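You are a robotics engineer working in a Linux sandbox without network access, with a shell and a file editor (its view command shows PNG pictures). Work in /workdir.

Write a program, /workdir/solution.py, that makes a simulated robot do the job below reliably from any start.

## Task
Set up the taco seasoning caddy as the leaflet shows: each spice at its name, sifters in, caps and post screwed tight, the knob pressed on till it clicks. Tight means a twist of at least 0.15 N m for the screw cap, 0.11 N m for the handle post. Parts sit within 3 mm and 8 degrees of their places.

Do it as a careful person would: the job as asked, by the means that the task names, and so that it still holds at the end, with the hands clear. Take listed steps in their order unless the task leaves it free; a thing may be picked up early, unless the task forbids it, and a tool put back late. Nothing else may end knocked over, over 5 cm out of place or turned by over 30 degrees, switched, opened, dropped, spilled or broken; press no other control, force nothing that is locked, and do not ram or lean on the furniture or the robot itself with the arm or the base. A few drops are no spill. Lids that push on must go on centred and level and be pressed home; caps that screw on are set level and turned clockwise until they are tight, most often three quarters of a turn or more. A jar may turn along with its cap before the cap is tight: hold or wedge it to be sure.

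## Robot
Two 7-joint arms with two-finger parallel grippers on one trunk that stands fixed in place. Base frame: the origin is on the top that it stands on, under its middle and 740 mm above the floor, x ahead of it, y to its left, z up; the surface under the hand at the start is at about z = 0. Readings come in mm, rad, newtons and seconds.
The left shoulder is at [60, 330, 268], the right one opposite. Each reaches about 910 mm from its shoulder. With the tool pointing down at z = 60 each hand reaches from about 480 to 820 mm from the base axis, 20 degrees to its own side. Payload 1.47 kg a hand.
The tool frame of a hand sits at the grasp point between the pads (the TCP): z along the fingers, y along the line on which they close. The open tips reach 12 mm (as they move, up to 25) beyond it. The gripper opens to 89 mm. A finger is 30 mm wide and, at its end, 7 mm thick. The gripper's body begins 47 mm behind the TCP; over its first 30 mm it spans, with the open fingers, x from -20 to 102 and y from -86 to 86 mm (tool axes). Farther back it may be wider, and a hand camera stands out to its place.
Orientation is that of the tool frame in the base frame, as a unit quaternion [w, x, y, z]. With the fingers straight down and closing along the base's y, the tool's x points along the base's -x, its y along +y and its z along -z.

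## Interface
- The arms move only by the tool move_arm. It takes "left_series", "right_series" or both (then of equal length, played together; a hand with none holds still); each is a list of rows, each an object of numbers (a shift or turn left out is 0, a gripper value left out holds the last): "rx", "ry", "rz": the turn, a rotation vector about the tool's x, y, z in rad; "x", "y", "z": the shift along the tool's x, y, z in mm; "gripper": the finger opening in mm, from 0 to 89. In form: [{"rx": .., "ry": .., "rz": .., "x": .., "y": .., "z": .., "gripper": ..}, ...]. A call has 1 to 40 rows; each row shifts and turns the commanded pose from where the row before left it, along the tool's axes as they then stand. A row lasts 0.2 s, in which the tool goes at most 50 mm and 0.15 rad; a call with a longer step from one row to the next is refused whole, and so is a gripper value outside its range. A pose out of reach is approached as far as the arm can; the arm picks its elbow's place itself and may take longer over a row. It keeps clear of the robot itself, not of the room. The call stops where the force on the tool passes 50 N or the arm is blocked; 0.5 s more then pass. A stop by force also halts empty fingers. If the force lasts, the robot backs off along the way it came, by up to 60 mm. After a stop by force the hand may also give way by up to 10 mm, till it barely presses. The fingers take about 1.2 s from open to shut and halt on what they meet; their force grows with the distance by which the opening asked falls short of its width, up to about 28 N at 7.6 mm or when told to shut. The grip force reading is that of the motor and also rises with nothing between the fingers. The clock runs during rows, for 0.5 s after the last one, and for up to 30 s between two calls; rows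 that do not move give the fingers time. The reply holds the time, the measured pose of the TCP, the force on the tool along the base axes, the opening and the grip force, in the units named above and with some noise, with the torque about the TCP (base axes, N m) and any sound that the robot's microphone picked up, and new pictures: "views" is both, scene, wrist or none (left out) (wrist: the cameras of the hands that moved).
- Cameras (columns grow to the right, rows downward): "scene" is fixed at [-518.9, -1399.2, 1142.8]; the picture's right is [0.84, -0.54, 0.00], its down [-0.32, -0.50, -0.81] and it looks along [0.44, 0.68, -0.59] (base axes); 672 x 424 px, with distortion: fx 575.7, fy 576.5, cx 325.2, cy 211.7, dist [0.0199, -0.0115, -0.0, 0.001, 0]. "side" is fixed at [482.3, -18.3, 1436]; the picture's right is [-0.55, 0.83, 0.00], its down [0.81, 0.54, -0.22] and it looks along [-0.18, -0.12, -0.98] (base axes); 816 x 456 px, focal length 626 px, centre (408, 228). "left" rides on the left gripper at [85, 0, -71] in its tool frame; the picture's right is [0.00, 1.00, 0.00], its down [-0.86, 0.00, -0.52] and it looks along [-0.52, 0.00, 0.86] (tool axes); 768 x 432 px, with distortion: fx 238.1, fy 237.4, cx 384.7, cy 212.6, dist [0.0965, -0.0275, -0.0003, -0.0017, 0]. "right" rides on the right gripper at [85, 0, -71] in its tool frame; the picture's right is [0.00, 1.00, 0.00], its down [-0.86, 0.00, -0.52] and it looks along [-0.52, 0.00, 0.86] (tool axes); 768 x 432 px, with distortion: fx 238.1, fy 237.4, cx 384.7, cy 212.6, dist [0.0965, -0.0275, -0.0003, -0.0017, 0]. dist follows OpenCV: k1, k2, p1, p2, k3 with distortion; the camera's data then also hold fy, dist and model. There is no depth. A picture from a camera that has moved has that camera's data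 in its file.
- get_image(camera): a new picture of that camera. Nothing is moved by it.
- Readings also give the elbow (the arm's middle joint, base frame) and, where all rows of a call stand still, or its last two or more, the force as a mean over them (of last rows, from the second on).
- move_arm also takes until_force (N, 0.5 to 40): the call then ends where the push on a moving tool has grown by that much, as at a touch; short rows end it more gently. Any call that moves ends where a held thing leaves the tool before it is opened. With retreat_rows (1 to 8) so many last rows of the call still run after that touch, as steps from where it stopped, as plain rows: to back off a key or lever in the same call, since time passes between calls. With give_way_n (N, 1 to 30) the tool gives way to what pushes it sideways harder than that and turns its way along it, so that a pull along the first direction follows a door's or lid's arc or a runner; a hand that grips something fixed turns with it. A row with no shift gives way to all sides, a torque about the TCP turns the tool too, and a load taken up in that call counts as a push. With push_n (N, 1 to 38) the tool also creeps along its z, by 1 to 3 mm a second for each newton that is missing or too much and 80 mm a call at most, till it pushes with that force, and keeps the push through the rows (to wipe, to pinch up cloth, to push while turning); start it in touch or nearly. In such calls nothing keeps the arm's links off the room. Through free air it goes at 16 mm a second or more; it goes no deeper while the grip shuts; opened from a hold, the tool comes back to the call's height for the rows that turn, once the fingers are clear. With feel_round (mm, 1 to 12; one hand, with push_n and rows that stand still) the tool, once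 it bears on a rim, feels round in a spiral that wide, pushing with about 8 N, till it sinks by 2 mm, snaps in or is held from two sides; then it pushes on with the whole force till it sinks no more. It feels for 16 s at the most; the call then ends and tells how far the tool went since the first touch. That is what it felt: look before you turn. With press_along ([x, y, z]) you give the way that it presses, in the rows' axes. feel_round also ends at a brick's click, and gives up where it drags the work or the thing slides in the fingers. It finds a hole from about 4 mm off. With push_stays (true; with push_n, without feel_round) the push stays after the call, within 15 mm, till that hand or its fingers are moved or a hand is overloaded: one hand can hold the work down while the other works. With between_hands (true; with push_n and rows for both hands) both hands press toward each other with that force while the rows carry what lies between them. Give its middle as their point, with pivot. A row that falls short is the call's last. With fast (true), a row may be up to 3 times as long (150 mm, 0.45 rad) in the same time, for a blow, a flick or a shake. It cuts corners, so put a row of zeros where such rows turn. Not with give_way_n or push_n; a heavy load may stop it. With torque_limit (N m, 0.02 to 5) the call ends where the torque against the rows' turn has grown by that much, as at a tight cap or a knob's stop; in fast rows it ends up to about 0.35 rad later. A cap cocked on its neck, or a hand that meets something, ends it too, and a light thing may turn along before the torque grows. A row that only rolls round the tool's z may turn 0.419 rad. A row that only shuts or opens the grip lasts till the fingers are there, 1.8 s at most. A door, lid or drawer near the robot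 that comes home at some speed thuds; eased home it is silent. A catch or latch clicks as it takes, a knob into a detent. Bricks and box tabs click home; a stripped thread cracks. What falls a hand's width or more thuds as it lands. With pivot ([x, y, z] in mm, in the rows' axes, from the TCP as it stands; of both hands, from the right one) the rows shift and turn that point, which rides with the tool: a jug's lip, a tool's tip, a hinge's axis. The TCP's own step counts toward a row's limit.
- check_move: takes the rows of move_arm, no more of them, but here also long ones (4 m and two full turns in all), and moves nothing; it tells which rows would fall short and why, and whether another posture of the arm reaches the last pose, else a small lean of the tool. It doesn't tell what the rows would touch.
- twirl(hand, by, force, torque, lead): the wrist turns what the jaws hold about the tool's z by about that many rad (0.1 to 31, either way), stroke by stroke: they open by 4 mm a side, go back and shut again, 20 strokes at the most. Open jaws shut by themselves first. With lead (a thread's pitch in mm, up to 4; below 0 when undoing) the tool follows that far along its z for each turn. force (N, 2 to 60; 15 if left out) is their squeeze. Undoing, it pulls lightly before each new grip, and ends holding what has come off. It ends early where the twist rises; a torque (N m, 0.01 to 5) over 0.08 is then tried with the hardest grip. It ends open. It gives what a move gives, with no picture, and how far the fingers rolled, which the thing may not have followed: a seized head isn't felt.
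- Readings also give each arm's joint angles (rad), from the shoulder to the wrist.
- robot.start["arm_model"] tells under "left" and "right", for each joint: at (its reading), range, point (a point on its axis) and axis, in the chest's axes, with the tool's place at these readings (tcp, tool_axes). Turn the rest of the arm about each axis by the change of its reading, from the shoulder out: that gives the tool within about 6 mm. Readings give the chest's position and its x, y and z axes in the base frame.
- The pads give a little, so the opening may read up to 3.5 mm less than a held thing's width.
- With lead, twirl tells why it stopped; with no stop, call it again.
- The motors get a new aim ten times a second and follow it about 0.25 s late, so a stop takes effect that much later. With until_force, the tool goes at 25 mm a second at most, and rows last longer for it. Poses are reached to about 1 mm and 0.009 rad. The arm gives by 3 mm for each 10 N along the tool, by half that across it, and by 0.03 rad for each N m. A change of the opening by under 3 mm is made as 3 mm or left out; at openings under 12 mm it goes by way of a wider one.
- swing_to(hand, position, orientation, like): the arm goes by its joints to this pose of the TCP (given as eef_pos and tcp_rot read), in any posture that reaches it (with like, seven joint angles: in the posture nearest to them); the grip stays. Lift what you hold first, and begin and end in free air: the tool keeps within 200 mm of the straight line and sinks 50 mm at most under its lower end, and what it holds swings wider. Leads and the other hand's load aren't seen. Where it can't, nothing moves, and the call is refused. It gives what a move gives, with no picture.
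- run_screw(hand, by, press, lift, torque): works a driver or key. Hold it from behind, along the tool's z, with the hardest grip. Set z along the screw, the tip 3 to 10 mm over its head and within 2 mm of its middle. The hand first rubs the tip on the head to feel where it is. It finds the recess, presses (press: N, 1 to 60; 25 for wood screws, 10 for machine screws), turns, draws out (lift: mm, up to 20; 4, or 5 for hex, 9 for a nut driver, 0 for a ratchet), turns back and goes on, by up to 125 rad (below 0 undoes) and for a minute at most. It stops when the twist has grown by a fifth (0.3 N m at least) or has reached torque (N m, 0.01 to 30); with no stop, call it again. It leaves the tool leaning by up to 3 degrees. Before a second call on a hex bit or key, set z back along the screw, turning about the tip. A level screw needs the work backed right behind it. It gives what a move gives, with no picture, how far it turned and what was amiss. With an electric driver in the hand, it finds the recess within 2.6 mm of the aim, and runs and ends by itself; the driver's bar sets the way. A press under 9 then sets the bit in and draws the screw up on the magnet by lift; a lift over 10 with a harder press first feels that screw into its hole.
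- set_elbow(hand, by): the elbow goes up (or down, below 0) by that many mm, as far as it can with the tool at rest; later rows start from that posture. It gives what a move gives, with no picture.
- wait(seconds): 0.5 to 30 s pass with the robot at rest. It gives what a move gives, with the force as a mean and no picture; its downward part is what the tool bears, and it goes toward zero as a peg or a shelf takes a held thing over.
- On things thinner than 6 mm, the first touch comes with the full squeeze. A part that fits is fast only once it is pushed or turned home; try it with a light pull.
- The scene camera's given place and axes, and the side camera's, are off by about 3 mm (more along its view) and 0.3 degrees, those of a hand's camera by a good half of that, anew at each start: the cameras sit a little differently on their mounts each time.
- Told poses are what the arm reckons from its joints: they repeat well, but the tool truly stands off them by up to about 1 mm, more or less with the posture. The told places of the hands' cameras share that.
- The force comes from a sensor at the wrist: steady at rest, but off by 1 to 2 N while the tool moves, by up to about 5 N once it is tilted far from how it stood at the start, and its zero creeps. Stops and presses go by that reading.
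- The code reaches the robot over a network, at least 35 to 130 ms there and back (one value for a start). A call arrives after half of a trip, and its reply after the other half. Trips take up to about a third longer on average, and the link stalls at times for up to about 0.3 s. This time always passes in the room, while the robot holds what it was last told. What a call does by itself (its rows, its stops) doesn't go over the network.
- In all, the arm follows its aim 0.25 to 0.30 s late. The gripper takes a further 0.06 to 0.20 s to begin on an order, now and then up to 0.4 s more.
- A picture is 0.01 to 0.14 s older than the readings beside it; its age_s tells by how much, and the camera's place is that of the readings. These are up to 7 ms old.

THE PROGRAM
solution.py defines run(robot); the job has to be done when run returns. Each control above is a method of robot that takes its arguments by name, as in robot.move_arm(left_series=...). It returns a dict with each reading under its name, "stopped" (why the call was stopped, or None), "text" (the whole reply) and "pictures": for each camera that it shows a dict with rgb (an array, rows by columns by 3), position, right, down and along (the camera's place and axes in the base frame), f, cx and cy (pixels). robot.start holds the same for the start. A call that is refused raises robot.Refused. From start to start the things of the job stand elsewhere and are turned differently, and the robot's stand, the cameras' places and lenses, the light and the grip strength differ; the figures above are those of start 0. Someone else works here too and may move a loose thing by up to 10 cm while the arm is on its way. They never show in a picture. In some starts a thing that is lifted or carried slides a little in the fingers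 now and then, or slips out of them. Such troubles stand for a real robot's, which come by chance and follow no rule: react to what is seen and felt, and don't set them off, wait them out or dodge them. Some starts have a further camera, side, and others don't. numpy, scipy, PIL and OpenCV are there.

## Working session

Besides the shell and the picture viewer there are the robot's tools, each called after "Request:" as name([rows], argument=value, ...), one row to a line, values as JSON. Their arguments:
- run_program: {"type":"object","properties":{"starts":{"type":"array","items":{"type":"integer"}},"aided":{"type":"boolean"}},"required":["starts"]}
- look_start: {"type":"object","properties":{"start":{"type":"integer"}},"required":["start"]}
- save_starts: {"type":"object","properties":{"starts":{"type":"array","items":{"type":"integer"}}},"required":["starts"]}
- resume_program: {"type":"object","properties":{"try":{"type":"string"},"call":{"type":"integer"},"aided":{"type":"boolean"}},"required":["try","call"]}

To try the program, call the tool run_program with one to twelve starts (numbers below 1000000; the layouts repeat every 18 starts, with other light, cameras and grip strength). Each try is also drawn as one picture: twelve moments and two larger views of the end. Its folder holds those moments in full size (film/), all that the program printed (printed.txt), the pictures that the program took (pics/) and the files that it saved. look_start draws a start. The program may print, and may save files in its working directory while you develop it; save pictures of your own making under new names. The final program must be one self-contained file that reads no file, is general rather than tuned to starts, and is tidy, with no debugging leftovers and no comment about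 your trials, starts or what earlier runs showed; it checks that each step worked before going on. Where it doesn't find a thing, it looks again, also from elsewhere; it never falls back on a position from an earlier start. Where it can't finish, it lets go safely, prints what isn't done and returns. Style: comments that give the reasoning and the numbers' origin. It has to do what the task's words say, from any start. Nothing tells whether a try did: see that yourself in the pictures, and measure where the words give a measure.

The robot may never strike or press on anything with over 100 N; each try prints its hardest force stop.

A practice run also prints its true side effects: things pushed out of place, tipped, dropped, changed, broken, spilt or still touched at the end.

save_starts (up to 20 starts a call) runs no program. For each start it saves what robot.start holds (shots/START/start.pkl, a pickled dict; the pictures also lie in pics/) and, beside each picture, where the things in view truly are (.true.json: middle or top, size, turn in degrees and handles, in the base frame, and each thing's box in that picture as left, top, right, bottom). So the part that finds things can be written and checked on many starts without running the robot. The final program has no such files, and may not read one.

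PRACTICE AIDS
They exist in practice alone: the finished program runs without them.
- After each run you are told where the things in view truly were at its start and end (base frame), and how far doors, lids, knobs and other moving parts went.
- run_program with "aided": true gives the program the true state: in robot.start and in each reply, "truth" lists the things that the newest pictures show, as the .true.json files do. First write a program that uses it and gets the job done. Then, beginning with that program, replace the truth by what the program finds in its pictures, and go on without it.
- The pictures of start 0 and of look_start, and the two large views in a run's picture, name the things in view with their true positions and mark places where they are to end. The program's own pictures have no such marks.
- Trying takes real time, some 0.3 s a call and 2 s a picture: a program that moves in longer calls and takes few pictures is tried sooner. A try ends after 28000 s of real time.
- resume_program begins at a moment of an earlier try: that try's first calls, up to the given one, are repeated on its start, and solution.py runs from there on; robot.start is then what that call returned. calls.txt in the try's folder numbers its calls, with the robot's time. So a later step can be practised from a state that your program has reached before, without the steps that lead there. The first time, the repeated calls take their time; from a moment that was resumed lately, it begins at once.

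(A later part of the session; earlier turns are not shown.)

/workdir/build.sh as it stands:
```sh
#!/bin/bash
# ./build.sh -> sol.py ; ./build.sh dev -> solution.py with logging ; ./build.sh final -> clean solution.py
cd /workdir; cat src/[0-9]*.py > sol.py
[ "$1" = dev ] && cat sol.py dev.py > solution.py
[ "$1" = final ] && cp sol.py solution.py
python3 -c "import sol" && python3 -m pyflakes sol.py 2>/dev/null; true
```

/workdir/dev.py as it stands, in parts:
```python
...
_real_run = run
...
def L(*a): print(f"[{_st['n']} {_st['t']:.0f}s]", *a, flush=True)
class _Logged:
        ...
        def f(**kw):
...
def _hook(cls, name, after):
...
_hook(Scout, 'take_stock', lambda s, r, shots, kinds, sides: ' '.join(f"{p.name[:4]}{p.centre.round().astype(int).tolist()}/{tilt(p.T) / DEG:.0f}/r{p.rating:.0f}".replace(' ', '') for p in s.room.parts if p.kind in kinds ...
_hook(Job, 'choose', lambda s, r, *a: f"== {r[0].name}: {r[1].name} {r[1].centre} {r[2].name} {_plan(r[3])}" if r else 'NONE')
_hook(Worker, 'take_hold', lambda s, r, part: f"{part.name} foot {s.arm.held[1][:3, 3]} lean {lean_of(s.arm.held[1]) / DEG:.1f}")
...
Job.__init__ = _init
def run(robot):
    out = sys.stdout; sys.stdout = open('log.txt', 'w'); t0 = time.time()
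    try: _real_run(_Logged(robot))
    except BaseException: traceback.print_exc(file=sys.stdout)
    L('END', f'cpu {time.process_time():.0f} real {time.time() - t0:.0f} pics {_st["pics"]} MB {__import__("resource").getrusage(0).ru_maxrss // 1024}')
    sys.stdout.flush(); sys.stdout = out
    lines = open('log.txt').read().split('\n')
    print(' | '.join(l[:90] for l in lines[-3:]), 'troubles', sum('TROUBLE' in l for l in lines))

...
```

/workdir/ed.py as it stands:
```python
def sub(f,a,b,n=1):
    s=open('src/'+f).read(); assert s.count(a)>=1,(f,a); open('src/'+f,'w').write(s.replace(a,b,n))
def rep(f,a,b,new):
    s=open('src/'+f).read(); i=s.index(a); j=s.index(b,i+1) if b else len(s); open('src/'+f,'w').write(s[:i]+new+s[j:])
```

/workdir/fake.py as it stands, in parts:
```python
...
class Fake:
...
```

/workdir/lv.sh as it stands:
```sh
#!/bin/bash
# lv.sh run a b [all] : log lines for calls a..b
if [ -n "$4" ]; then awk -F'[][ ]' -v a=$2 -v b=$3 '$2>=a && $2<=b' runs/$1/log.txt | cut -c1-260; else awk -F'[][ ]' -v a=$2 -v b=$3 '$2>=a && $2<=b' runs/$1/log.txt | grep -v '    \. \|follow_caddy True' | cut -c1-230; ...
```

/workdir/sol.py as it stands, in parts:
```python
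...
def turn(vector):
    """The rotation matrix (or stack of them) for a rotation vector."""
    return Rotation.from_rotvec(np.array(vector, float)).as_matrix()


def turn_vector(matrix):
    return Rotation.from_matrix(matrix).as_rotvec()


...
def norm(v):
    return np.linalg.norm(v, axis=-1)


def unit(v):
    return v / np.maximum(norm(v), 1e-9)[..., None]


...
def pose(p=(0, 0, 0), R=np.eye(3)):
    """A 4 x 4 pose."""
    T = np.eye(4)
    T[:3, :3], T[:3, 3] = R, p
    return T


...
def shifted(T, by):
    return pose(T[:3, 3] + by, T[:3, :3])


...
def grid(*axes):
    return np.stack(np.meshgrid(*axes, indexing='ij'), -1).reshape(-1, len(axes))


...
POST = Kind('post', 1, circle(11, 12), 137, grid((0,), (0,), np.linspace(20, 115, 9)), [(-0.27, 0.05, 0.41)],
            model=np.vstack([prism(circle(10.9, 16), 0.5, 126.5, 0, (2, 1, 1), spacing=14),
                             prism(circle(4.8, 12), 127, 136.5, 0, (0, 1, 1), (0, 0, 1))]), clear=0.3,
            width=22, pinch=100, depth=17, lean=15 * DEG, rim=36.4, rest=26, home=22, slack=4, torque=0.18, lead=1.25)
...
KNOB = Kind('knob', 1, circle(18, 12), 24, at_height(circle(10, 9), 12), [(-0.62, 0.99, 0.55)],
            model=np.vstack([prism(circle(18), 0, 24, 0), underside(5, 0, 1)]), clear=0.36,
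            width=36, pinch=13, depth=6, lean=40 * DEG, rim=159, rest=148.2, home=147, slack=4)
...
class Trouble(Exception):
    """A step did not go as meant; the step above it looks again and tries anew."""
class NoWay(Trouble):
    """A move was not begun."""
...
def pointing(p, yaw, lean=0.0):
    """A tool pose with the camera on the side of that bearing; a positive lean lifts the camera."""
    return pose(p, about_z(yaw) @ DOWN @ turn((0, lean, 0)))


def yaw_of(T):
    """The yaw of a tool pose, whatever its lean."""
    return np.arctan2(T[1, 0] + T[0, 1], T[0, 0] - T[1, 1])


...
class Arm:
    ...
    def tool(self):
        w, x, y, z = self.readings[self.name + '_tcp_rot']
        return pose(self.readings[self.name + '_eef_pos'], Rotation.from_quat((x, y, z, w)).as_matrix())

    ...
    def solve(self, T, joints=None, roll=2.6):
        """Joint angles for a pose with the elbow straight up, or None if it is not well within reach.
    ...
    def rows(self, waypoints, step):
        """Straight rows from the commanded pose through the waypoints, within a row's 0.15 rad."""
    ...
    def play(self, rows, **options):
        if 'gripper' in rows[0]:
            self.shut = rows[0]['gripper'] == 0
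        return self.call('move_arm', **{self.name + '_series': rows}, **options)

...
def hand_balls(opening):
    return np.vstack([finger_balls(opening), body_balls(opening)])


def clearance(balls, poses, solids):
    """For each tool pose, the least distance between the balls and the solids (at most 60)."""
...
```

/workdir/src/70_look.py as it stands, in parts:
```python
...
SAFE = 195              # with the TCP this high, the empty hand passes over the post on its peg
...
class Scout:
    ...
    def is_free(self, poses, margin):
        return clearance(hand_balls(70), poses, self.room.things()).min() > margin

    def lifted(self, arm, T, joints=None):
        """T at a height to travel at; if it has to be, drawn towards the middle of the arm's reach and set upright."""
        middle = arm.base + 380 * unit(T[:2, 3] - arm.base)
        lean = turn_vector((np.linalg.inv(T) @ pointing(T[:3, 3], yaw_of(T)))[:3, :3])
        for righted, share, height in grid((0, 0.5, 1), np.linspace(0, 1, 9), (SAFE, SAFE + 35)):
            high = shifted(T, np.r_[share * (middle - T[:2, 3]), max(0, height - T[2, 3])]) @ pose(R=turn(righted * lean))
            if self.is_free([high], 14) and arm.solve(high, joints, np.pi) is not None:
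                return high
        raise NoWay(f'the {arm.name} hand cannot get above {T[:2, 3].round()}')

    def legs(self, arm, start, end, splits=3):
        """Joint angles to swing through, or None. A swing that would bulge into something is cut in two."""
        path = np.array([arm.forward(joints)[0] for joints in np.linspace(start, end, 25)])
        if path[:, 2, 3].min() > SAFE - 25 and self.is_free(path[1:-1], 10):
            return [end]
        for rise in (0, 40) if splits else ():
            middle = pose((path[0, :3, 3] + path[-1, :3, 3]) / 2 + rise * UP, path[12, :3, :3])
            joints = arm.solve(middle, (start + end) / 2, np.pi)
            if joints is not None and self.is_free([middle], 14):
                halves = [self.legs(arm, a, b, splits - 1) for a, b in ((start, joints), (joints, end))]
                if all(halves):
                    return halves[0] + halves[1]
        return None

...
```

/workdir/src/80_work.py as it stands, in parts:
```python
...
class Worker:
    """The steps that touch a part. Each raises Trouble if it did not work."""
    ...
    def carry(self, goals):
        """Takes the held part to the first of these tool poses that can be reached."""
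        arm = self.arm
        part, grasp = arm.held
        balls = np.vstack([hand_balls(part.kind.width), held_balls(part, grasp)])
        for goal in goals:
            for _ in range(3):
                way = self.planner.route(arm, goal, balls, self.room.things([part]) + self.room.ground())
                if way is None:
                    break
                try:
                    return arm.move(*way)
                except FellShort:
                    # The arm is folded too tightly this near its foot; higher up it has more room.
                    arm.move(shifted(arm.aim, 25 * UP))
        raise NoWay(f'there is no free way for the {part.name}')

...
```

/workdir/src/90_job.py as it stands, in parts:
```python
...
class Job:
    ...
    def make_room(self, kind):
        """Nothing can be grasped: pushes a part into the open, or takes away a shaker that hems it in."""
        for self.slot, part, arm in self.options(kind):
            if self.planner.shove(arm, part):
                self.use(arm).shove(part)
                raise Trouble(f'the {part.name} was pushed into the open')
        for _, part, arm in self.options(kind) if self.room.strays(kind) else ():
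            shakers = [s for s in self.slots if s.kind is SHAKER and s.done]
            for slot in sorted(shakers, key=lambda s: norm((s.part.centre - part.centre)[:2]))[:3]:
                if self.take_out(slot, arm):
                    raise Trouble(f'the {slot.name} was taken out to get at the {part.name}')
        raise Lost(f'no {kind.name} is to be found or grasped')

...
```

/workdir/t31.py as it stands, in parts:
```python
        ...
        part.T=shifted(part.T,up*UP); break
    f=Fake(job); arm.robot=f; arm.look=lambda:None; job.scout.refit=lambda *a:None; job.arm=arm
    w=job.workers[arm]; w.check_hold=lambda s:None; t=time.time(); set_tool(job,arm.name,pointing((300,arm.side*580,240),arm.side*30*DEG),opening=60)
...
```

```bash
cd /workdir; python3 - <<'E'
from ed import *
rep('70_look.py',"    def lifted(","    def legs(",'''    def lifted(self, arm, T, joints=None):
        """T at a height to travel at, with a free straight way between the two. If it has to be, the hand is
        also drawn back along its fingers or towards the middle of the arm's reach, and set upright."""
        inward = arm.base + 380 * unit(T[:2, 3] - arm.base) - T[:2, 3]
        lean = turn_vector((np.linalg.inv(T) @ pointing(T[:3, 3], yaw_of(T)))[:3, :3])
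        things, balls, rated = self.room.things(), hand_balls(50), []
        for righted, share, back, height in grid((0, 0.5, 1), np.linspace(0, 1, 9), (0, 1), (SAFE, SAFE + 35)):
            rise = max(0, height - T[2, 3])
            shift = np.r_[share * inward - back * rise * T[:2, 2], rise]
            way = [shifted(T, t * shift) @ pose(R=turn(t * righted * lean)) for t in np.linspace(0.2, 1, 9)]
            if self.is_free(way[-1:], 14) and arm.solve(way[-1], joints, np.pi) is not None:
                rated.append((clearance(balls, way, things).min(), way[-1]))
                if rated[-1][0] > 2:
                    break
        if not rated:
            raise NoWay(f'the {arm.name} hand cannot get above {T[:2, 3].round()}')
        return max(rated, key=lambda r: r[0])[1]

''')
sub('90_job.py',"""            for slot in sorted(shakers, key=lambda s: norm((s.part.centre - part.centre)[:2]))[:3]:
""","""            # With three of them out, the hand has all the room that it can get.
            for slot in sorted(shakers, key=lambda s: norm((s.part.centre - part.centre)[:2]))[:-2]:
""")
s=open('t31.py').read()
s=s.replace("    f=Fake(job); arm.robot","    if os.environ.get('I') and str(it) not in os.environ['I'].split(','): continue\n    f=Fake(job); arm.robot")
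open('t31.py','w').write(s)
E
./build.sh; I=1 python3 t31.py 2 2 post,knob,cap; I=15 python3 -m cProfile -s cumtime t31.py 1 16 sifter,cap | head -30 | cut -c1-150
```

```text
OK  0 knob r88 a139 tilt 90 up 0 4s grasp slant 35 st False {'clear': 1.7}
OK  3 cap r99 a234 tilt 90 up 16 255s grasp slant 60 st True {'clear': 6.8}
         36936666 function calls (36919912 primitive calls) in 268.141 seconds

   Ordered by: cumulative time

   ncalls  tottime  percall  cumtime  percall filename:lineno(function)
    528/1    0.005    0.000  268.143  268.143 {built-in method builtins.exec}
        1    0.014    0.014  268.143  268.143 t31.py:1(<module>)
        1    0.000    0.000  254.134  254.134 sol.py:1545(lay_down)
        1    0.002    0.002  254.112  254.112 sol.py:1504(carry)
       47    0.112    0.002  253.108    5.385 sol.py:1156(route)
     1602    0.784    0.000  251.909    0.157 sol.py:983(raise_clear)
    45638   21.183    0.000  251.876    0.006 sol.py:842(clearance)
  3912911  174.764    0.000  219.551    0.000 sol.py:800(distance)
  3913534   44.354    0.000   44.791    0.000 sol.py:56(apply)
       16    0.003    0.000   12.289    0.768 tj.py:16(job_at)
       16    0.001    0.000   12.062    0.754 sol.py:1696(__init__)
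       16    0.133    0.008   12.055    0.753 sol.py:999(__init__)
       80    4.617    0.058   11.922    0.149 sol.py:934(holds)
  4129097    7.195    0.000    7.195    0.000 {method 'reduce' of 'numpy.ufunc' objects}
  1825801    0.809    0.000    5.562    0.000 {method 'min' of 'numpy.ndarray' objects}
  1825801    0.449    0.000    4.754    0.000 _methods.py:45(_amin)
  2135626    0.904    0.000    3.938    0.000 {method 'any' of 'numpy.ndarray' objects}
  1166951    1.362    0.000    3.759    0.000 sol.py:49(pose)
  2135626    0.545    0.000    3.034    0.000 _methods.py:57(_any)
  1177881    1.769    0.000    2.439    0.000 _twodim_base_impl.py:176(eye)
   115206    0.422    0.000    2.372    0.000 sol.py:624(pointing)
   240062    1.321    0.000    1.445    0.000 sol.py:20(turn)
       72    0.003    0.000    1.264    0.018 __init__.py:1(<module>)
  1010053    1.068    0.000    1.068    0.000 sol.py:235(finger_reach)
```

```bash
cd /workdir; python3 - <<'E'
from ed import *
sub('80_work.py',"        for goal in goals:\n","        for goal in itertools.islice(goals, 12):\n")
E
cat > devexp.py <<'E'
# starts 3000-3999: the whole job, with parts let go at random points of their way
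_k = int(os.getcwd().split('start')[-1])
_rng = np.random.default_rng(_k)
if 3000 <= _k < 4000:
    _ins, _mv = Worker.insert, Arm.move
    def _insert(self, slot):
        self.arm.drop = _rng.random() < (0.45 if slot.kind in (POST, KNOB) else 0.22) and not getattr(slot, 'dropped', 0)
        slot.dropped = getattr(slot, 'dropped', 0) + self.arm.drop
        try: return _ins(self, slot)
        finally: self.arm.drop = False
    def _move(self, *way, **k):
        if not getattr(self, 'drop', False): return _mv(self, *way, **k)
        self.drop = False; rows = self.rows(way, 35)[:40]
        i = min(int(_rng.uniform(0.25, 1) * len(rows)), len(rows) - 1); part = self.held[0]
        i = max(i - 1, 0); rows[i]['gripper'] = float(part.kind.width + 8); self.held = None
        self.play(rows[:i + 2]); self.aim = self.tool; self.shut = False
        L('DROPPED', part.name, f'row {i}/{len(rows)}', self.tool[:3, 3])
        raise Trouble('dev drop')
    Worker.insert, Arm.move = _insert, _move
E
python3 - <<'E'
s=open('/workdir/dev.py').read()
s=s.replace("_hook(Job, 'choose'","_hook(Scout, 'find_furniture', lambda s, r, shots: f'{r}')\n_hook(Planner, 'shove', lambda s, r, arm, part: f'{part.name} {r and (r[0][:3, 3], r[1])}')\n_hook(Job, 'choose'")
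s=s.replace("    try: _real_run(_Logged(robot))","    for _n in ('run', 'leave'): setattr(Job, _n, _traced(getattr(Job, _n)))\n    try: _real_run(_Logged(robot))")
s=s.replace("def run(robot):\n    out","def _traced(f):\n    def g(self):\n        try: return f(self)\n        except Trouble: raise\n        except Exception: traceback.print_exc(file=sys.stdout); raise\n    return g\ndef run(robot):\n    out")
open('/workdir/dev.py','w').write(s)
E
./build.sh dev
```

```text
(no output)
```

Request:
run_program(starts=[3001,3003,3005,3008,3010,3013,27], aided=true)

```text
start 3001: the program ran to its end; ended at 1641 s after 845 calls; force stops 0; side effects: none; picture: runs/020_start3001/film.png
truly, at the start (base frame, mm): chilli shaker middle [456.0, 119.0, 48.0], turned 12.0 degrees; cumin shaker middle [181.0, 247.0, 41.0], turned 159.0 degrees; paprika shaker middle [175.0, 92.0, 41.0], turned -77.0 degrees; garlic shaker middle [329.0, 216.0, 48.0], turned -99.0 degrees; oregano shaker middle [466.0, 181.0, 48.0], turned 175.0 degrees; sifter insert middle [289.0, -310.0, 14.0], turned 105.0 degrees; sifter insert middle [252.0, -365.0, 14.0], turned -90.0 degrees; sifter insert middle [176.0, -333.0, 7.0], turned -85.0 degrees; sifter insert middle [174.0, -272.0, 7.0], turned 69.0 degrees; sifter insert middle [315.0, -413.0, 14.0], turned -32.0 degrees; screw cap middle [383.0, -290.0, 19.0], turned -90.0 degrees; screw cap middle [383.0, -365.0, 19.0], turned -90.0 degrees; screw cap middle [356.0, -486.0, 17.0], turned 124.0 degrees; screw cap middle [448.0, -290.0, 19.0], turned -90.0 degrees; screw cap middle [480.0, -374.0, 19.0], turned 33.0 degrees; handle post middle [465.0, 245.0, 76.0], turned -97.0 degrees
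truly, at the end (base frame, mm): chilli shaker middle [279.0, -100.0, 63.0], turned -1.0 degrees; cumin shaker middle [325.0, -163.0, 63.0], turned 160.0 degrees; paprika shaker middle [399.0, -138.0, 63.0], turned -36.0 degrees; garlic shaker middle [399.0, -61.0, 63.0], turned -145.0 degrees; oregano shaker middle [325.0, -37.0, 63.0], turned -164.0 degrees; sifter insert middle [325.0, -162.0, 103.0], turned 101.0 degrees; sifter insert middle [280.0, -100.0, 103.0], turned -90.0 degrees; sifter insert middle [325.0, -37.0, 103.0], turned 118.0 degrees; sifter insert middle [398.0, -61.0, 103.0], turned 74.0 degrees; sifter insert middle [399.0, -138.0, 103.0], turned -9.0 degrees; screw cap middle [399.0, -138.0, 102.0], turned 164.0 degrees; screw cap middle [279.0, -100.0, 102.0], turned -160.0 degrees; screw cap middle [325.0, -37.0, 102.0], turned 23.0 degrees; screw cap middle [325.0, -163.0, 102.0], turned -166.0 degrees; screw cap middle [399.0, -61.0, 102.0], turned -50.0 degrees; handle post middle [345.0, -100.0, 91.0], turned 47.0 degrees
The caddy is set up. | [845 1641s] END cpu 307 real 2578 pics 294 MB 287 |  troubles 11

start 3003: the program ran to its end; ended at 950 s after 538 calls; force stops 0; side effects: caddy sifter1 is still touched; picture: runs/020_start3003/film.png
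truly, at the start (base frame, mm): chilli shaker middle [416.0, 487.0, 48.0], turned 52.0 degrees; cumin shaker middle [270.0, 540.0, 48.0], turned -92.0 degrees; paprika shaker middle [328.0, 475.0, 48.0], turned 43.0 degrees; garlic shaker middle [164.0, 488.0, 41.0], turned -33.0 degrees; oregano shaker middle [457.0, 392.0, 48.0], turned -146.0 degrees; sifter insert middle [252.0, 38.0, 14.0], turned 107.0 degrees; sifter insert middle [172.0, -36.0, 7.0], turned -61.0 degrees; sifter insert middle [284.0, -128.0, 14.0], turned -30.0 degrees; sifter insert middle [313.0, 46.0, 14.0], turned 95.0 degrees; sifter insert middle [317.0, -65.0, 14.0], turned -90.0 degrees; screw cap middle [383.0, 10.0, 19.0], turned -90.0 degrees; screw cap middle [383.0, -65.0, 19.0], turned -90.0 degrees; screw cap middle [352.0, -162.0, 19.0], turned -179.0 degrees; screw cap middle [463.0, 12.0, 19.0], turned 109.0 degrees; screw cap middle [448.0, -65.0, 19.0], turned -90.0 degrees; handle post middle [440.0, 543.0, 76.0], turned -89.0 degrees
truly, at the end (base frame, mm): chilli shaker middle [279.0, 200.0, 63.0], turned -179.0 degrees; cumin shaker middle [325.0, 137.0, 63.0], turned 162.0 degrees; paprika shaker middle [398.0, 162.0, 63.0], turned 55.0 degrees; garlic shaker middle [398.0, 238.0, 63.0], turned -54.0 degrees; oregano shaker middle [324.0, 263.0, 63.0], turned 19.0 degrees; sifter insert middle [398.0, 238.0, 104.0], turned 113.0 degrees; sifter insert middle [204.0, 233.0, 58.0], turned -59.0 degrees; sifter insert middle [404.0, 75.0, 7.0], turned 60.0 degrees; sifter insert middle [325.0, 137.0, 103.0], turned 93.0 degrees; sifter insert middle [279.0, 200.0, 104.0], turned -90.0 degrees; screw cap middle [383.0, 10.0, 19.0], turned -90.0 degrees; screw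 cap middle [383.0, -65.0, 19.0], turned -90.0 degrees; screw cap middle [352.0, -162.0, 19.0], turned -179.0 degrees; screw cap middle [463.0, 12.0, 19.0], turned 109.0 degrees; screw cap middle [448.0, -65.0, 19.0], turned -90.0 degrees; handle post middle [440.0, 543.0, 76.0], turned -89.0 degrees
Not done: cap of CHILLI, sifter of PAPRIKA, cap of PAPRIKA, cap of CUMIN, cap of GARLIC, s | [538 950s] END cpu 321 real 1498 pics 193 MB 333 |  troubles 36

start 3005: the program ran to its end; ended at 2695 s after 1323 calls; force stops 0; side effects: none; picture: runs/020_start3005/film.png
truly, at the start (base frame, mm): chilli shaker middle [367.0, 251.0, 48.0], turned -59.0 degrees; cumin shaker middle [200.0, 336.0, 45.0], turned 9.0 degrees; paprika shaker middle [270.0, 265.0, 48.0], turned -90.0 degrees; garlic shaker middle [177.0, 148.0, 41.0], turned 46.0 degrees; oregano shaker middle [468.0, 272.0, 48.0], turned -94.0 degrees; sifter insert middle [319.0, -346.0, 14.0], turned -15.0 degrees; sifter insert middle [177.0, -172.0, 7.0], turned -90.0 degrees; sifter insert middle [249.0, -191.0, 14.0], turned -49.0 degrees; sifter insert middle [317.0, -190.0, 14.0], turned -90.0 degrees; sifter insert middle [262.0, -287.0, 14.0], turned 51.0 degrees; screw cap middle [383.0, -190.0, 19.0], turned -90.0 degrees; screw cap middle [383.0, -265.0, 19.0], turned -90.0 degrees; screw cap middle [397.0, -365.0, 19.0], turned -31.0 degrees; screw cap middle [481.0, -198.0, 19.0], turned 127.0 degrees; screw cap middle [448.0, -265.0, 19.0], turned -90.0 degrees; handle post middle [440.0, 340.0, 76.0], turned -90.0 degrees
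truly, at the end (base frame, mm): chilli shaker middle [279.0, 0.0, 63.0], turned 89.0 degrees; cumin shaker middle [325.0, -63.0, 63.0], turned -19.0 degrees; paprika shaker middle [398.0, -38.0, 63.0], turned -128.0 degrees; garlic shaker middle [398.0, 39.0, 63.0], turned 35.0 degrees; oregano shaker middle [325.0, 63.0, 63.0], turned -72.0 degrees; sifter insert middle [399.0, -38.0, 103.0], turned 8.0 degrees; sifter insert middle [398.0, 39.0, 103.0], turned -86.0 degrees; sifter insert middle [326.0, 63.0, 104.0], turned 57.0 degrees; sifter insert middle [279.0, 1.0, 103.0], turned -91.0 degrees; sifter insert middle [325.0, -64.0, 103.0], turned 40.0 degrees; screw cap middle [279.0, 0.0, 102.0], turned 164.0 degrees; screw cap middle [398.0, -38.0, 102.0], turned 167.0 degrees; screw cap middle [325.0, -63.0, 102.0], turned -145.0 degrees; screw cap middle [325.0, 63.0, 102.0], turned 69.0 degrees; screw cap middle [398.0, 39.0, 102.0], turned -153.0 degrees; handle post middle [567.0, -298.0, 11.0], turned 10.0 degrees
Not done: GARLIC, OREGANO, post, knob | [1323 2695s] END cpu 1495 real 4678 pics 513 MB 333 |  troubles 23

start 3008: the program ran to its end; ended at 1587 s after 794 calls; force stops 0; side effects: none; picture: runs/020_start3008/film.png
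truly, at the start (base frame, mm): chilli shaker middle [459.0, 175.0, 48.0], turned -152.0 degrees; cumin shaker middle [320.0, 340.0, 48.0], turned -145.0 degrees; paprika shaker middle [223.0, 239.0, 48.0], turned 111.0 degrees; garlic shaker middle [169.0, 162.0, 41.0], turned -114.0 degrees; oregano shaker middle [471.0, 249.0, 48.0], turned 104.0 degrees; sifter insert middle [224.0, -164.0, 14.0], turned -172.0 degrees; sifter insert middle [173.0, -144.0, 7.0], turned -176.0 degrees; sifter insert middle [290.0, -319.0, 14.0], turned 64.0 degrees; sifter insert middle [223.0, -227.0, 14.0], turned -27.0 degrees; sifter insert middle [301.0, -156.0, 14.0], turned -46.0 degrees; screw cap middle [383.0, -190.0, 19.0], turned -90.0 degrees; screw cap middle [383.0, -265.0, 19.0], turned -90.0 degrees; screw cap middle [337.0, -419.0, 12.0], turned 93.0 degrees; screw cap middle [492.0, -196.0, 17.0], turned 105.0 degrees; screw cap middle [448.0, -265.0, 19.0], turned -90.0 degrees; handle post middle [440.0, 340.0, 76.0], turned -90.0 degrees
truly, at the end (base frame, mm): chilli shaker middle [280.0, 0.0, 63.0], turned 179.0 degrees; cumin shaker middle [51.0, -159.0, 21.0], turned -176.0 degrees; paprika shaker middle [398.0, -38.0, 63.0], turned 144.0 degrees; garlic shaker middle [399.0, 39.0, 63.0], turned -144.0 degrees; oregano shaker middle [325.0, 63.0, 63.0], turned 108.0 degrees; sifter insert middle [210.0, -151.0, 10.0], turned -113.0 degrees; sifter insert middle [9.0, -224.0, 7.0], turned 150.0 degrees; sifter insert middle [290.0, -319.0, 14.0], turned 64.0 degrees; sifter insert middle [223.0, -227.0, 14.0], turned -27.0 degrees; sifter insert middle [301.0, -156.0, 14.0], turned -46.0 degrees; screw cap middle [383.0, -190.0, 19.0], turned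 -90.0 degrees; screw cap middle [383.0, -265.0, 19.0], turned -90.0 degrees; screw cap middle [337.0, -419.0, 12.0], turned 93.0 degrees; screw cap middle [492.0, -196.0, 17.0], turned 105.0 degrees; screw cap middle [448.0, -265.0, 19.0], turned -90.0 degrees; handle post middle [440.0, 340.0, 76.0], turned -90.0 degrees
Not done: sifter of CHILLI, cap of CHILLI, sifter of PAPRIKA, cap of PAPRIKA, CUMIN, sifte | [794 1587s] END cpu 1142 real 2774 pics 366 MB 331 |  troubles 12

start 3010: the program ran to its end; ended at 1431 s after 724 calls; force stops 0; side effects: none; picture: runs/020_start3010/film.png
truly, at the start (base frame, mm): chilli shaker middle [411.0, 298.0, 48.0], turned 167.0 degrees; cumin shaker middle [172.0, 440.0, 41.0], turned -99.0 degrees; paprika shaker middle [263.0, 260.0, 48.0], turned -31.0 degrees; garlic shaker middle [169.0, 264.0, 41.0], turned -66.0 degrees; oregano shaker middle [349.0, 410.0, 48.0], turned 82.0 degrees; sifter insert middle [175.0, -142.0, 7.0], turned 78.0 degrees; sifter insert middle [180.0, -55.0, 7.0], turned -10.0 degrees; sifter insert middle [316.0, -229.0, 14.0], turned -96.0 degrees; sifter insert middle [250.0, -136.0, 14.0], turned -12.0 degrees; sifter insert middle [323.0, -76.0, 14.0], turned 149.0 degrees; screw cap middle [383.0, -90.0, 19.0], turned -90.0 degrees; screw cap middle [383.0, -165.0, 19.0], turned -90.0 degrees; screw cap middle [372.0, -293.0, 16.0], turned 85.0 degrees; screw cap middle [472.0, -77.0, 19.0], turned 75.0 degrees; screw cap middle [471.0, -178.0, 19.0], turned -87.0 degrees; handle post middle [440.0, 440.0, 76.0], turned -90.0 degrees
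truly, at the end (base frame, mm): chilli shaker middle [278.0, 99.0, 63.0], turned 180.0 degrees; cumin shaker middle [325.0, 38.0, 63.0], turned 164.0 degrees; paprika shaker middle [398.0, 62.0, 63.0], turned -35.0 degrees; garlic shaker middle [398.0, 139.0, 63.0], turned -144.0 degrees; oregano shaker middle [324.0, 162.0, 63.0], turned 18.0 degrees; sifter insert middle [399.0, 62.0, 103.0], turned 72.0 degrees; sifter insert middle [325.0, 162.0, 103.0], turned -15.0 degrees; sifter insert middle [325.0, 38.0, 103.0], turned -97.0 degrees; sifter insert middle [590.0, -233.0, 17.0], turned -116.0 degrees; sifter insert middle [279.0, 100.0, 104.0], turned 149.0 degrees; screw cap middle [383.0, -90.0, 19.0], turned -90.0 degrees; screw cap middle [383.0, -165.0, 19.0], turned -90.0 degrees; screw cap middle [372.0, -293.0, 16.0], turned 85.0 degrees; screw cap middle [472.0, -77.0, 19.0], turned 75.0 degrees; screw cap middle [471.0, -178.0, 19.0], turned -88.0 degrees; handle post middle [440.0, 440.0, 76.0], turned -90.0 degrees
Not done: cap of CHILLI, cap of PAPRIKA, cap of CUMIN, sifter of GARLIC, cap of GARLIC, ca | [724 1431s] END cpu 724 real 2353 pics 293 MB 303 |  troubles 11

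start 3013: the program ran to its end; ended at 1220 s after 588 calls; force stops 0; side effects: none; picture: runs/020_start3013/film.png
truly, at the start (base frame, mm): chilli shaker middle [324.0, 392.0, 48.0], turned 112.0 degrees; cumin shaker middle [139.0, 411.0, 41.0], turned -173.0 degrees; paprika shaker middle [233.0, 353.0, 48.0], turned 13.0 degrees; garlic shaker middle [152.0, 237.0, 45.0], turned -102.0 degrees; oregano shaker middle [418.0, 309.0, 48.0], turned 39.0 degrees; sifter insert middle [191.0, -121.0, 14.0], turned -46.0 degrees; sifter insert middle [126.0, -154.0, 7.0], turned -118.0 degrees; sifter insert middle [202.0, -290.0, 14.0], turned -90.0 degrees; sifter insert middle [267.0, -140.0, 14.0], turned -90.0 degrees; sifter insert middle [263.0, -244.0, 14.0], turned -94.0 degrees; screw cap middle [333.0, -140.0, 19.0], turned -90.0 degrees; screw cap middle [333.0, -215.0, 19.0], turned -90.0 degrees; screw cap middle [313.0, -366.0, 12.0], turned 80.0 degrees; screw cap middle [398.0, -140.0, 19.0], turned -90.0 degrees; screw cap middle [398.0, -215.0, 19.0], turned -90.0 degrees; handle post middle [390.0, 390.0, 76.0], turned -90.0 degrees
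truly, at the end (base frame, mm): chilli shaker middle [229.0, 50.0, 63.0], turned 89.0 degrees; cumin shaker middle [275.0, -13.0, 63.0], turned -19.0 degrees; paprika shaker middle [348.0, 11.0, 63.0], turned 53.0 degrees; garlic shaker middle [349.0, 89.0, 63.0], turned -56.0 degrees; oregano shaker middle [275.0, 113.0, 63.0], turned 16.0 degrees; sifter insert middle [349.0, 89.0, 103.0], turned -41.0 degrees; sifter insert middle [276.0, 113.0, 103.0], turned -117.0 degrees; sifter insert middle [275.0, -12.0, 103.0], turned -95.0 degrees; sifter insert middle [349.0, 12.0, 103.0], turned -82.0 degrees; sifter insert middle [229.0, 50.0, 103.0], turned -96.0 degrees; screw cap middle [275.0, -13.0, 102.0], turned 169.0 degrees; screw cap middle [348.0, 11.0, 102.0], turned 163.0 degrees; screw cap middle [275.0, 113.0, 102.0], turned 28.0 degrees; screw cap middle [349.0, 89.0, 102.0], turned 176.0 degrees; screw cap middle [229.0, 50.0, 102.0], turned 124.0 degrees; handle post middle [295.0, 50.0, 91.0], turned 73.0 degrees
The caddy is set up. | [588 1220s] END cpu 155 real 2274 pics 191 MB 279 |  troubles 3

start 27: the program ran to its end; ended at 1112 s after 519 calls; force stops 0; side effects: none; picture: runs/020_start27/film.png
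truly, at the start (base frame, mm): chilli shaker middle [436.0, 244.0, 48.0], turned -117.0 degrees; cumin shaker middle [320.0, 347.0, 48.0], turned 63.0 degrees; paprika shaker middle [235.0, 281.0, 48.0], turned -180.0 degrees; garlic shaker middle [250.0, 182.0, 48.0], turned -132.0 degrees; oregano shaker middle [357.0, 242.0, 48.0], turned -144.0 degrees; sifter insert middle [251.0, -168.0, 14.0], turned -124.0 degrees; sifter insert middle [218.0, -245.0, 14.0], turned -137.0 degrees; sifter insert middle [248.0, -309.0, 14.0], turned -133.0 degrees; sifter insert middle [317.0, -190.0, 14.0], turned -90.0 degrees; sifter insert middle [317.0, -265.0, 14.0], turned -90.0 degrees; screw cap middle [383.0, -190.0, 19.0], turned -90.0 degrees; screw cap middle [383.0, -265.0, 19.0], turned -90.0 degrees; screw cap middle [325.0, -360.0, 19.0], turned -119.0 degrees; screw cap middle [475.0, -180.0, 19.0], turned 158.0 degrees; screw cap middle [467.0, -295.0, 19.0], turned 44.0 degrees; handle post middle [436.0, 351.0, 76.0], turned -90.0 degrees
truly, at the end (base frame, mm): chilli shaker middle [278.0, 1.0, 63.0], turned -91.0 degrees; cumin shaker middle [324.0, -61.0, 63.0], turned -19.0 degrees; paprika shaker middle [398.0, -37.0, 63.0], turned 141.0 degrees; garlic shaker middle [397.0, 41.0, 63.0], turned -145.0 degrees; oregano shaker middle [324.0, 64.0, 63.0], turned -163.0 degrees; sifter insert middle [324.0, -61.0, 103.0], turned -128.0 degrees; sifter insert middle [324.0, 65.0, 103.0], turned -136.0 degrees; sifter insert middle [398.0, 41.0, 103.0], turned -131.0 degrees; sifter insert middle [279.0, 2.0, 103.0], turned -93.0 degrees; sifter insert middle [398.0, -37.0, 103.0], turned -98.0 degrees; screw cap middle [278.0, 1.0, 102.0], turned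 172.0 degrees; screw cap middle [398.0, -37.0, 102.0], turned -168.0 degrees; screw cap middle [397.0, 41.0, 102.0], turned 172.0 degrees; screw cap middle [324.0, 64.0, 102.0], turned 89.0 degrees; screw cap middle [324.0, -61.0, 102.0], turned -31.0 degrees; handle post middle [344.0, 2.0, 91.0], turned 57.0 degrees
The caddy is set up. | [519 1112s] END cpu 131 real 2051 pics 162 MB 286 |  troubles 1
```

```bash
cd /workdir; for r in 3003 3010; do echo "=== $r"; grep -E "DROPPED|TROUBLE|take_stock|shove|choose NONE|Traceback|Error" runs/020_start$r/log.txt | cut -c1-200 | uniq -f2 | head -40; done
```

```text
=== 3003
[40 64s] take_stock OREG[457,392,47]/1/r12 GARL[165,488,42]/1/r10 PAPR[329,475,47]/0/r9 CHIL[416,486,47]/1/r8 CUMI[330,248,71]/40/r6 post[441,543,73]/0/r10. (18.8s)
[40 64s] take_stock sift[317,-64,14]/0/r12 sift[284,-127,13]/1/r12 sift[313,47,14]/0/r10 sift[252,39,14]/0/r10 sift[172,-35,6]/1/r9 cap[383,-64,19]/1/r12 cap[352,-161,18]/3/r12 cap[448,-64,19]/0/r12 c
[44 98s] TROUBLE in refit the CUMIN is not where it was seen
[65 123s] take_stock PAPR[329,475,47]/1/r16 GARL[164,488,40]/2/r14 OREG[457,392,48]/2/r13 CHIL[417,486,47]/1/r12 CUMI[272,540,47]/0/r10 post[440,543,75]/0/r7. (69.4s)
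[76 171s] DROPPED CHILLI row 15/18 [279.7 196.5 112.8]
[76 171s] TROUBLE in carry dev drop
[97 194s] take_stock GARL[165,488,40]/2/r17 PAPR[329,475,48]/1/r16 OREG[457,392,48]/1/r15 CHIL[201,311,21]/89/r14 CUMI[271,540,47]/1/r12 post[440,543,76]/0/r9. (21.1s)
[150 288s] DROPPED OREGANO row 8/12 [339.6 276.3 118.4]
[150 288s] TROUBLE in carry dev drop
[171 312s] take_stock CUMI[271,540,48]/0/r21 OREG[419,337,22]/87/r12 CHIL[201,311,22]/87/r9 post[440,543,75]/0/r9. (18.7s)
[207 388s] TROUBLE in advance the CHILLI was set down for a better grasp
[231 416s] take_stock CHIL[551,513,41]/1/r16 OREG[418,343,25]/89/r9 post[440,543,75]/0/r13. (20.5s)
[252 466s] choose NONE 
[297 524s] take_stock OREG[418,342,24]/88/r14. (46.0s)
[297 524s] choose NONE 
[297 524s] shove OREGANO (array([485.7, 334.5,  37.2]), array([-67.6,  18.1,   0. ])) 
[304 564s] shove OREGANO (array([357.4, 376. ,  40.2]), array([ 60.6, -35. ,   0. ])) 
[309 577s] TROUBLE in advance the OREGANO was pushed into the open
[333 604s] take_stock OREG[472,310,22]/89/r21 post[441,543,75]/0/r18. (19.7s)
[347 645s] TROUBLE in advance the OREGANO was set down for a better grasp
[366 665s] take_stock OREG[570,514,22]/89/r16 post[440,543,75]/0/r13. (16.5s)
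[427 782s] DROPPED sifter row 13/20 [384.2  94.3 135.5]
[427 782s] TROUBLE in carry dev drop
[448 807s] take_stock sift[313,47,14]/1/r16 sift[252,39,14]/0/r15 sift[172,-35,7]/1/r13 sift[403,76,8]/179/r12 cap[383,10,19]/1/r18 cap[383,-64,19]/2/r18 cap[463,13,19]/2/r18 cap[352,-161,19]/1/r16 ca
[510 926s] TROUBLE in carry the right hand fell 22 mm short
[511 927s] TROUBLE in free_hand the right hand fell 20 mm short
=== 3010
[40 60s] take_stock PAPR[262,260,50]/1/r14 CUMI[172,440,43]/1/r13 OREG[349,410,49]/1/r12 CHIL[410,299,49]/1/r11 GARL[170,265,44]/1/r10 post[439,441,75]/1/r16. (4.3s)
[40 60s] take_stock sift[325,-73,16]/1/r12 sift[252,-133,14]/3/r12 sift[318,-227,14]/1/r12 sift[178,-140,8]/1/r9 sift[182,-53,8]/2/r8 cap[385,-162,19]/2/r12 cap[385,-87,20]/2/r12 cap[473,-175,20]/1/r1
[51 98s] DROPPED CHILLI row 5/14 [340.8 201.3 110.4]
[51 98s] TROUBLE in carry dev drop
[72 122s] take_stock OREG[347,410,49]/1/r24 PAPR[262,260,49]/0/r21 CUMI[171,439,43]/2/r19 CHIL[364,222,46]/39/r19 GARL[168,264,42]/1/r16 post[439,442,75]/1/r15. (41.2s)
[104 197s] DROPPED CUMIN row 13/24 [270.  184.7 110.2]
[104 197s] TROUBLE in carry dev drop
[125 222s] take_stock CUMI[251,215,42]/1/r20 OREG[348,411,49]/0/r18 GARL[168,265,42]/0/r18 CHIL[364,222,45]/38/r15 post[440,441,75]/1/r13. (39.5s)
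[129 256s] TROUBLE in refit the GARLIC is not where it was seen
[152 282s] take_stock OREG[347,410,49]/1/r23 CUMI[250,214,42]/0/r21 GARL[139,198,42]/1/r17 CHIL[364,222,46]/38/r17 post[439,441,76]/1/r18. (39.7s)
[204 377s] TROUBLE in check_hold the GARLIC has slid in the fingers
[229 414s] take_stock GARL[549,435,40]/0/r17 CHIL[364,221,46]/38/r15 post[439,439,75]/0/r16. (98.1s)
[308 556s] DROPPED sifter row 14/18 [398.   43.5 149.7]
[308 556s] TROUBLE in carry dev drop
[329 581s] take_stock sift[318,-227,14]/1/r15 sift[181,-52,7]/2/r14 sift[177,-140,6]/1/r11 sift[404,8,32]/179/r11 cap[473,-176,19]/2/r18 cap[385,-163,19]/2/r18 cap[385,-88,20]/1/r18 cap[473,-75,20]/1/
[372 691s] TROUBLE in carry the sifter slipped in the fingers
[394 719s] take_stock sift[181,-53,7]/1/r12 sift[177,-140,6]/0/r11 sift[563,-162,9]/176/r8 cap[473,-76,17]/3/r14 cap[473,-176,19]/2/r14 cap[384,-90,17]/1/r14 cap[385,-163,19]/2/r12 cap[375,-292,15]/4/
[458 852s] TROUBLE in advance the sifter was set down for a better grasp
[477 874s] take_stock cap[384,-163,18]/2/r16 cap[385,-88,19]/2/r16 cap[473,-75,19]/1/r15 cap[473,-176,19]/2/r14 cap[374,-292,15]/13/r13 knob[472,-339,12]/10/r9. (26.7s)
[477 874s] choose NONE 
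[522 959s] take_stock . (65.0s)
[522 959s] choose NONE 
[522 959s] TROUBLE in advance no sifter is to be found or grasped
[543 1015s] take_stock post[439,442,76]/1/r14. (24.7s)
[543 1015s] choose NONE 
[588 1100s] take_stock . (63.9s)
[588 1100s] choose NONE 
[588 1100s] TROUBLE in advance no sifter is to be found or grasped
[609 1158s] take_stock cap[385,-163,19]/2/r18 cap[385,-88,19]/1/r16 cap[473,-75,19]/2/r15 cap[473,-176,19]/2/r14 cap[374,-291,13]/10/r12 knob[472,-339,11]/4/r8. (36.6s)
[609 1158s] choose NONE 
[654 1250s] take_stock . (66.4s)
[654 1250s] choose NONE 
[654 1250s] TROUBLE in advance no sifter is to be found or grasped
[675 1308s] take_stock post[439,441,75]/1/r15. (25.7s)
[675 1308s] choose NONE 
[720 1394s] take_stock . (65.7s)
[720 1394s] choose NONE 
[720 1394s] TROUBLE in advance no sifter is to be found or grasped
```

```bash
cd /workdir; ./lv.sh 020_start3003 497 514 all | cut -c1-330; tail -5 runs/020_start3003/log.txt | cut -c1-300; sed -n '/^\[510 /p' runs/020_start3003/log.txt | head -1
```

```text
[497 908s]    . r move_ 10 {'push_n': 2, 'press_along': [-0.0, -0.0, 1.0], 'give_way_n': 1} [395.3, 234.9, 135.2] F [1.1, -0.2, 3.2] w 13.6 j3,7 [0.037, -0.105] 
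[498 910s]    . r move_ 6  [395.1, 235.0, 180.3] F [0.2, -0.5, 0.5] w 49.6 j3,7 [0.042, -0.103] 
[498 910s] choose == sifter of OREGANO: sifter [171.7 -35.2   6.7] right at [171.2 -35.2  29.4] yaw 120 slant 1 play 14 straight True 
[499 912s]    . r swing   [247.3, -48.7, 195.6] F [0.7, -0.4, 0.5] w 49.6 j3,7 [0.019, -1.101] 
[501 914s]    . r move_ 7  [169.6, -35.1, 84.0] F [0.7, -0.4, 0.7] w 46.8 j3,7 [0.197, -0.911] 
[502 914s] refit sifter [171.6 -35.2   6.8] tilt 0.0 q 0.71 last 0.61 err [-0.4  0.8 -0.2] sifter tilt 0 
[503 916s]    . r move_ 1  [172.0, -34.7, 74.4] F [0.5, -0.5, 0.5] w 46.8 j3,7 [0.183, -0.935] 
[504 918s]    . r move_ 9 {'until_force': 5} [171.7, -35.0, 29.5] F [0.6, -0.6, 0.4] w 46.8 j3,7 [0.199, -0.899] 
[505 918s] refit sifter [171.6 -35.4   6.8] tilt 0.0 q 0.68 last 0.51 err [-0.4  0.6 -0.2] sifter tilt 0 
[506 920s]    . r move_ 1  [171.7, -35.0, 29.5] F [0.6, -0.8, 0.8] w 34.4 j3,7 [0.199, -0.899] 
[506 920s] take_hold sifter foot [-0.3  0.  29.5] lean -0.2 
[507 921s]    . r move_ 3  [171.7, -35.1, 54.7] F [0.2, -0.8, 0.2] w 34.4 j3,7 [0.197, -0.925] 
[508 921s] check_hold foot [-0.3  0.  29.5] q 0.37 err [-0.1  0.6 -0.1] sifter tilt 0 
[509 925s]    . r move_ 26  [203.5, 233.7, 77.9] F [0.4, -0.6, 0.4] w 34.4 j3,7 [0.197, -0.709] right hand out of reach, approached as far as the arm can: row 15 (row 15: the arm would meet the other arm; short by 5.0 mm and 0.0 rad)
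[510 926s]    . r move_ 1  [203.7, 233.7, 80.6] F [0.5, -0.7, 0.7] w 34.4 j3,7 [0.199, -0.709] right hand out of reach, approached as far as the arm can: row 1 (row 1: the arm would meet the other arm; short by 23.0 mm and 0.0 rad)
[510 926s] TROUBLE in carry the right hand fell 22 mm short
[511 927s]    . r move_ 3  [203.7, 233.5, 80.3] F [0.5, -0.7, 0.6] w 34.4 j3,7 [0.199, -0.709] right hand out of reach, approached as far as the arm can: row 1 (row 1: the arm would meet the other arm; short by 7.0 mm and 0.0 rad)
[511 927s] TROUBLE in free_hand the right hand fell 20 mm short
[512 928s]    . r move_ 3  [203.7, 233.6, 80.3] F [0.5, -0.6, 0.6] w 34.4 j3,7 [0.199, -0.709] right hand out of reach, approached as far as the arm can: row 1 (row 1: the arm would meet the other arm; short by 7.0 mm and 0.0 rad)
[512 928s] TROUBLE in free_hand the right hand fell 20 mm short
[513 929s]    . r move_ 3  [203.7, 233.6, 80.3] F [0.5, -0.6, 0.5] w 34.4 j3,7 [0.199, -0.709] right hand out of reach, approached as far as the arm can: row 1 (row 1: the arm would meet the other arm; short by 7.0 mm and 0.0 rad)
[513 929s] TROUBLE in free_hand the right hand fell 20 mm short
[514 930s]    . r move_ 3  [203.7, 233.6, 80.3] F [0.5, -0.7, 0.6] w 34.4 j3,7 [0.199, -0.709] right hand out of reach, approached as far as the arm can: row 1 (row 1: the arm would meet the other arm; short by 7.0 mm and 0.0 rad)
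[514 930s] TROUBLE in free_hand the right hand fell 20 mm short
[538 950s]    . r move_ 3  [203.7, 233.6, 80.3] F [0.3, -0.3, 0.6] w 34.4 j3,7 [0.199, -0.709] right hand out of reach, approached as far as the arm can: row 1 (row 1: the arm would meet the other arm; short by 7.0 mm and 0.0 rad)
[538 950s] TROUBLE in free_hand the right hand fell 20 mm short
Stopped: the right hand fell 20 mm short
Not done: cap of CHILLI, sifter of PAPRIKA, cap of PAPRIKA, cap of CUMIN, cap of GARLIC, sifter of OREGANO, cap of OREGANO, post, knob
[538 950s] END cpu 321 real 1498 pics 193 MB 333
[510 926s]    . r move_ 1  [203.7, 233.7, 80.6] F [0.5, -0.7, 0.7] w 34.4 j3,7 [0.199, -0.709] right hand out of reach, approached as far as the arm can: row 1 (row 1: the arm would meet the other arm; short by 23.0 mm and 0.0 rad)
```

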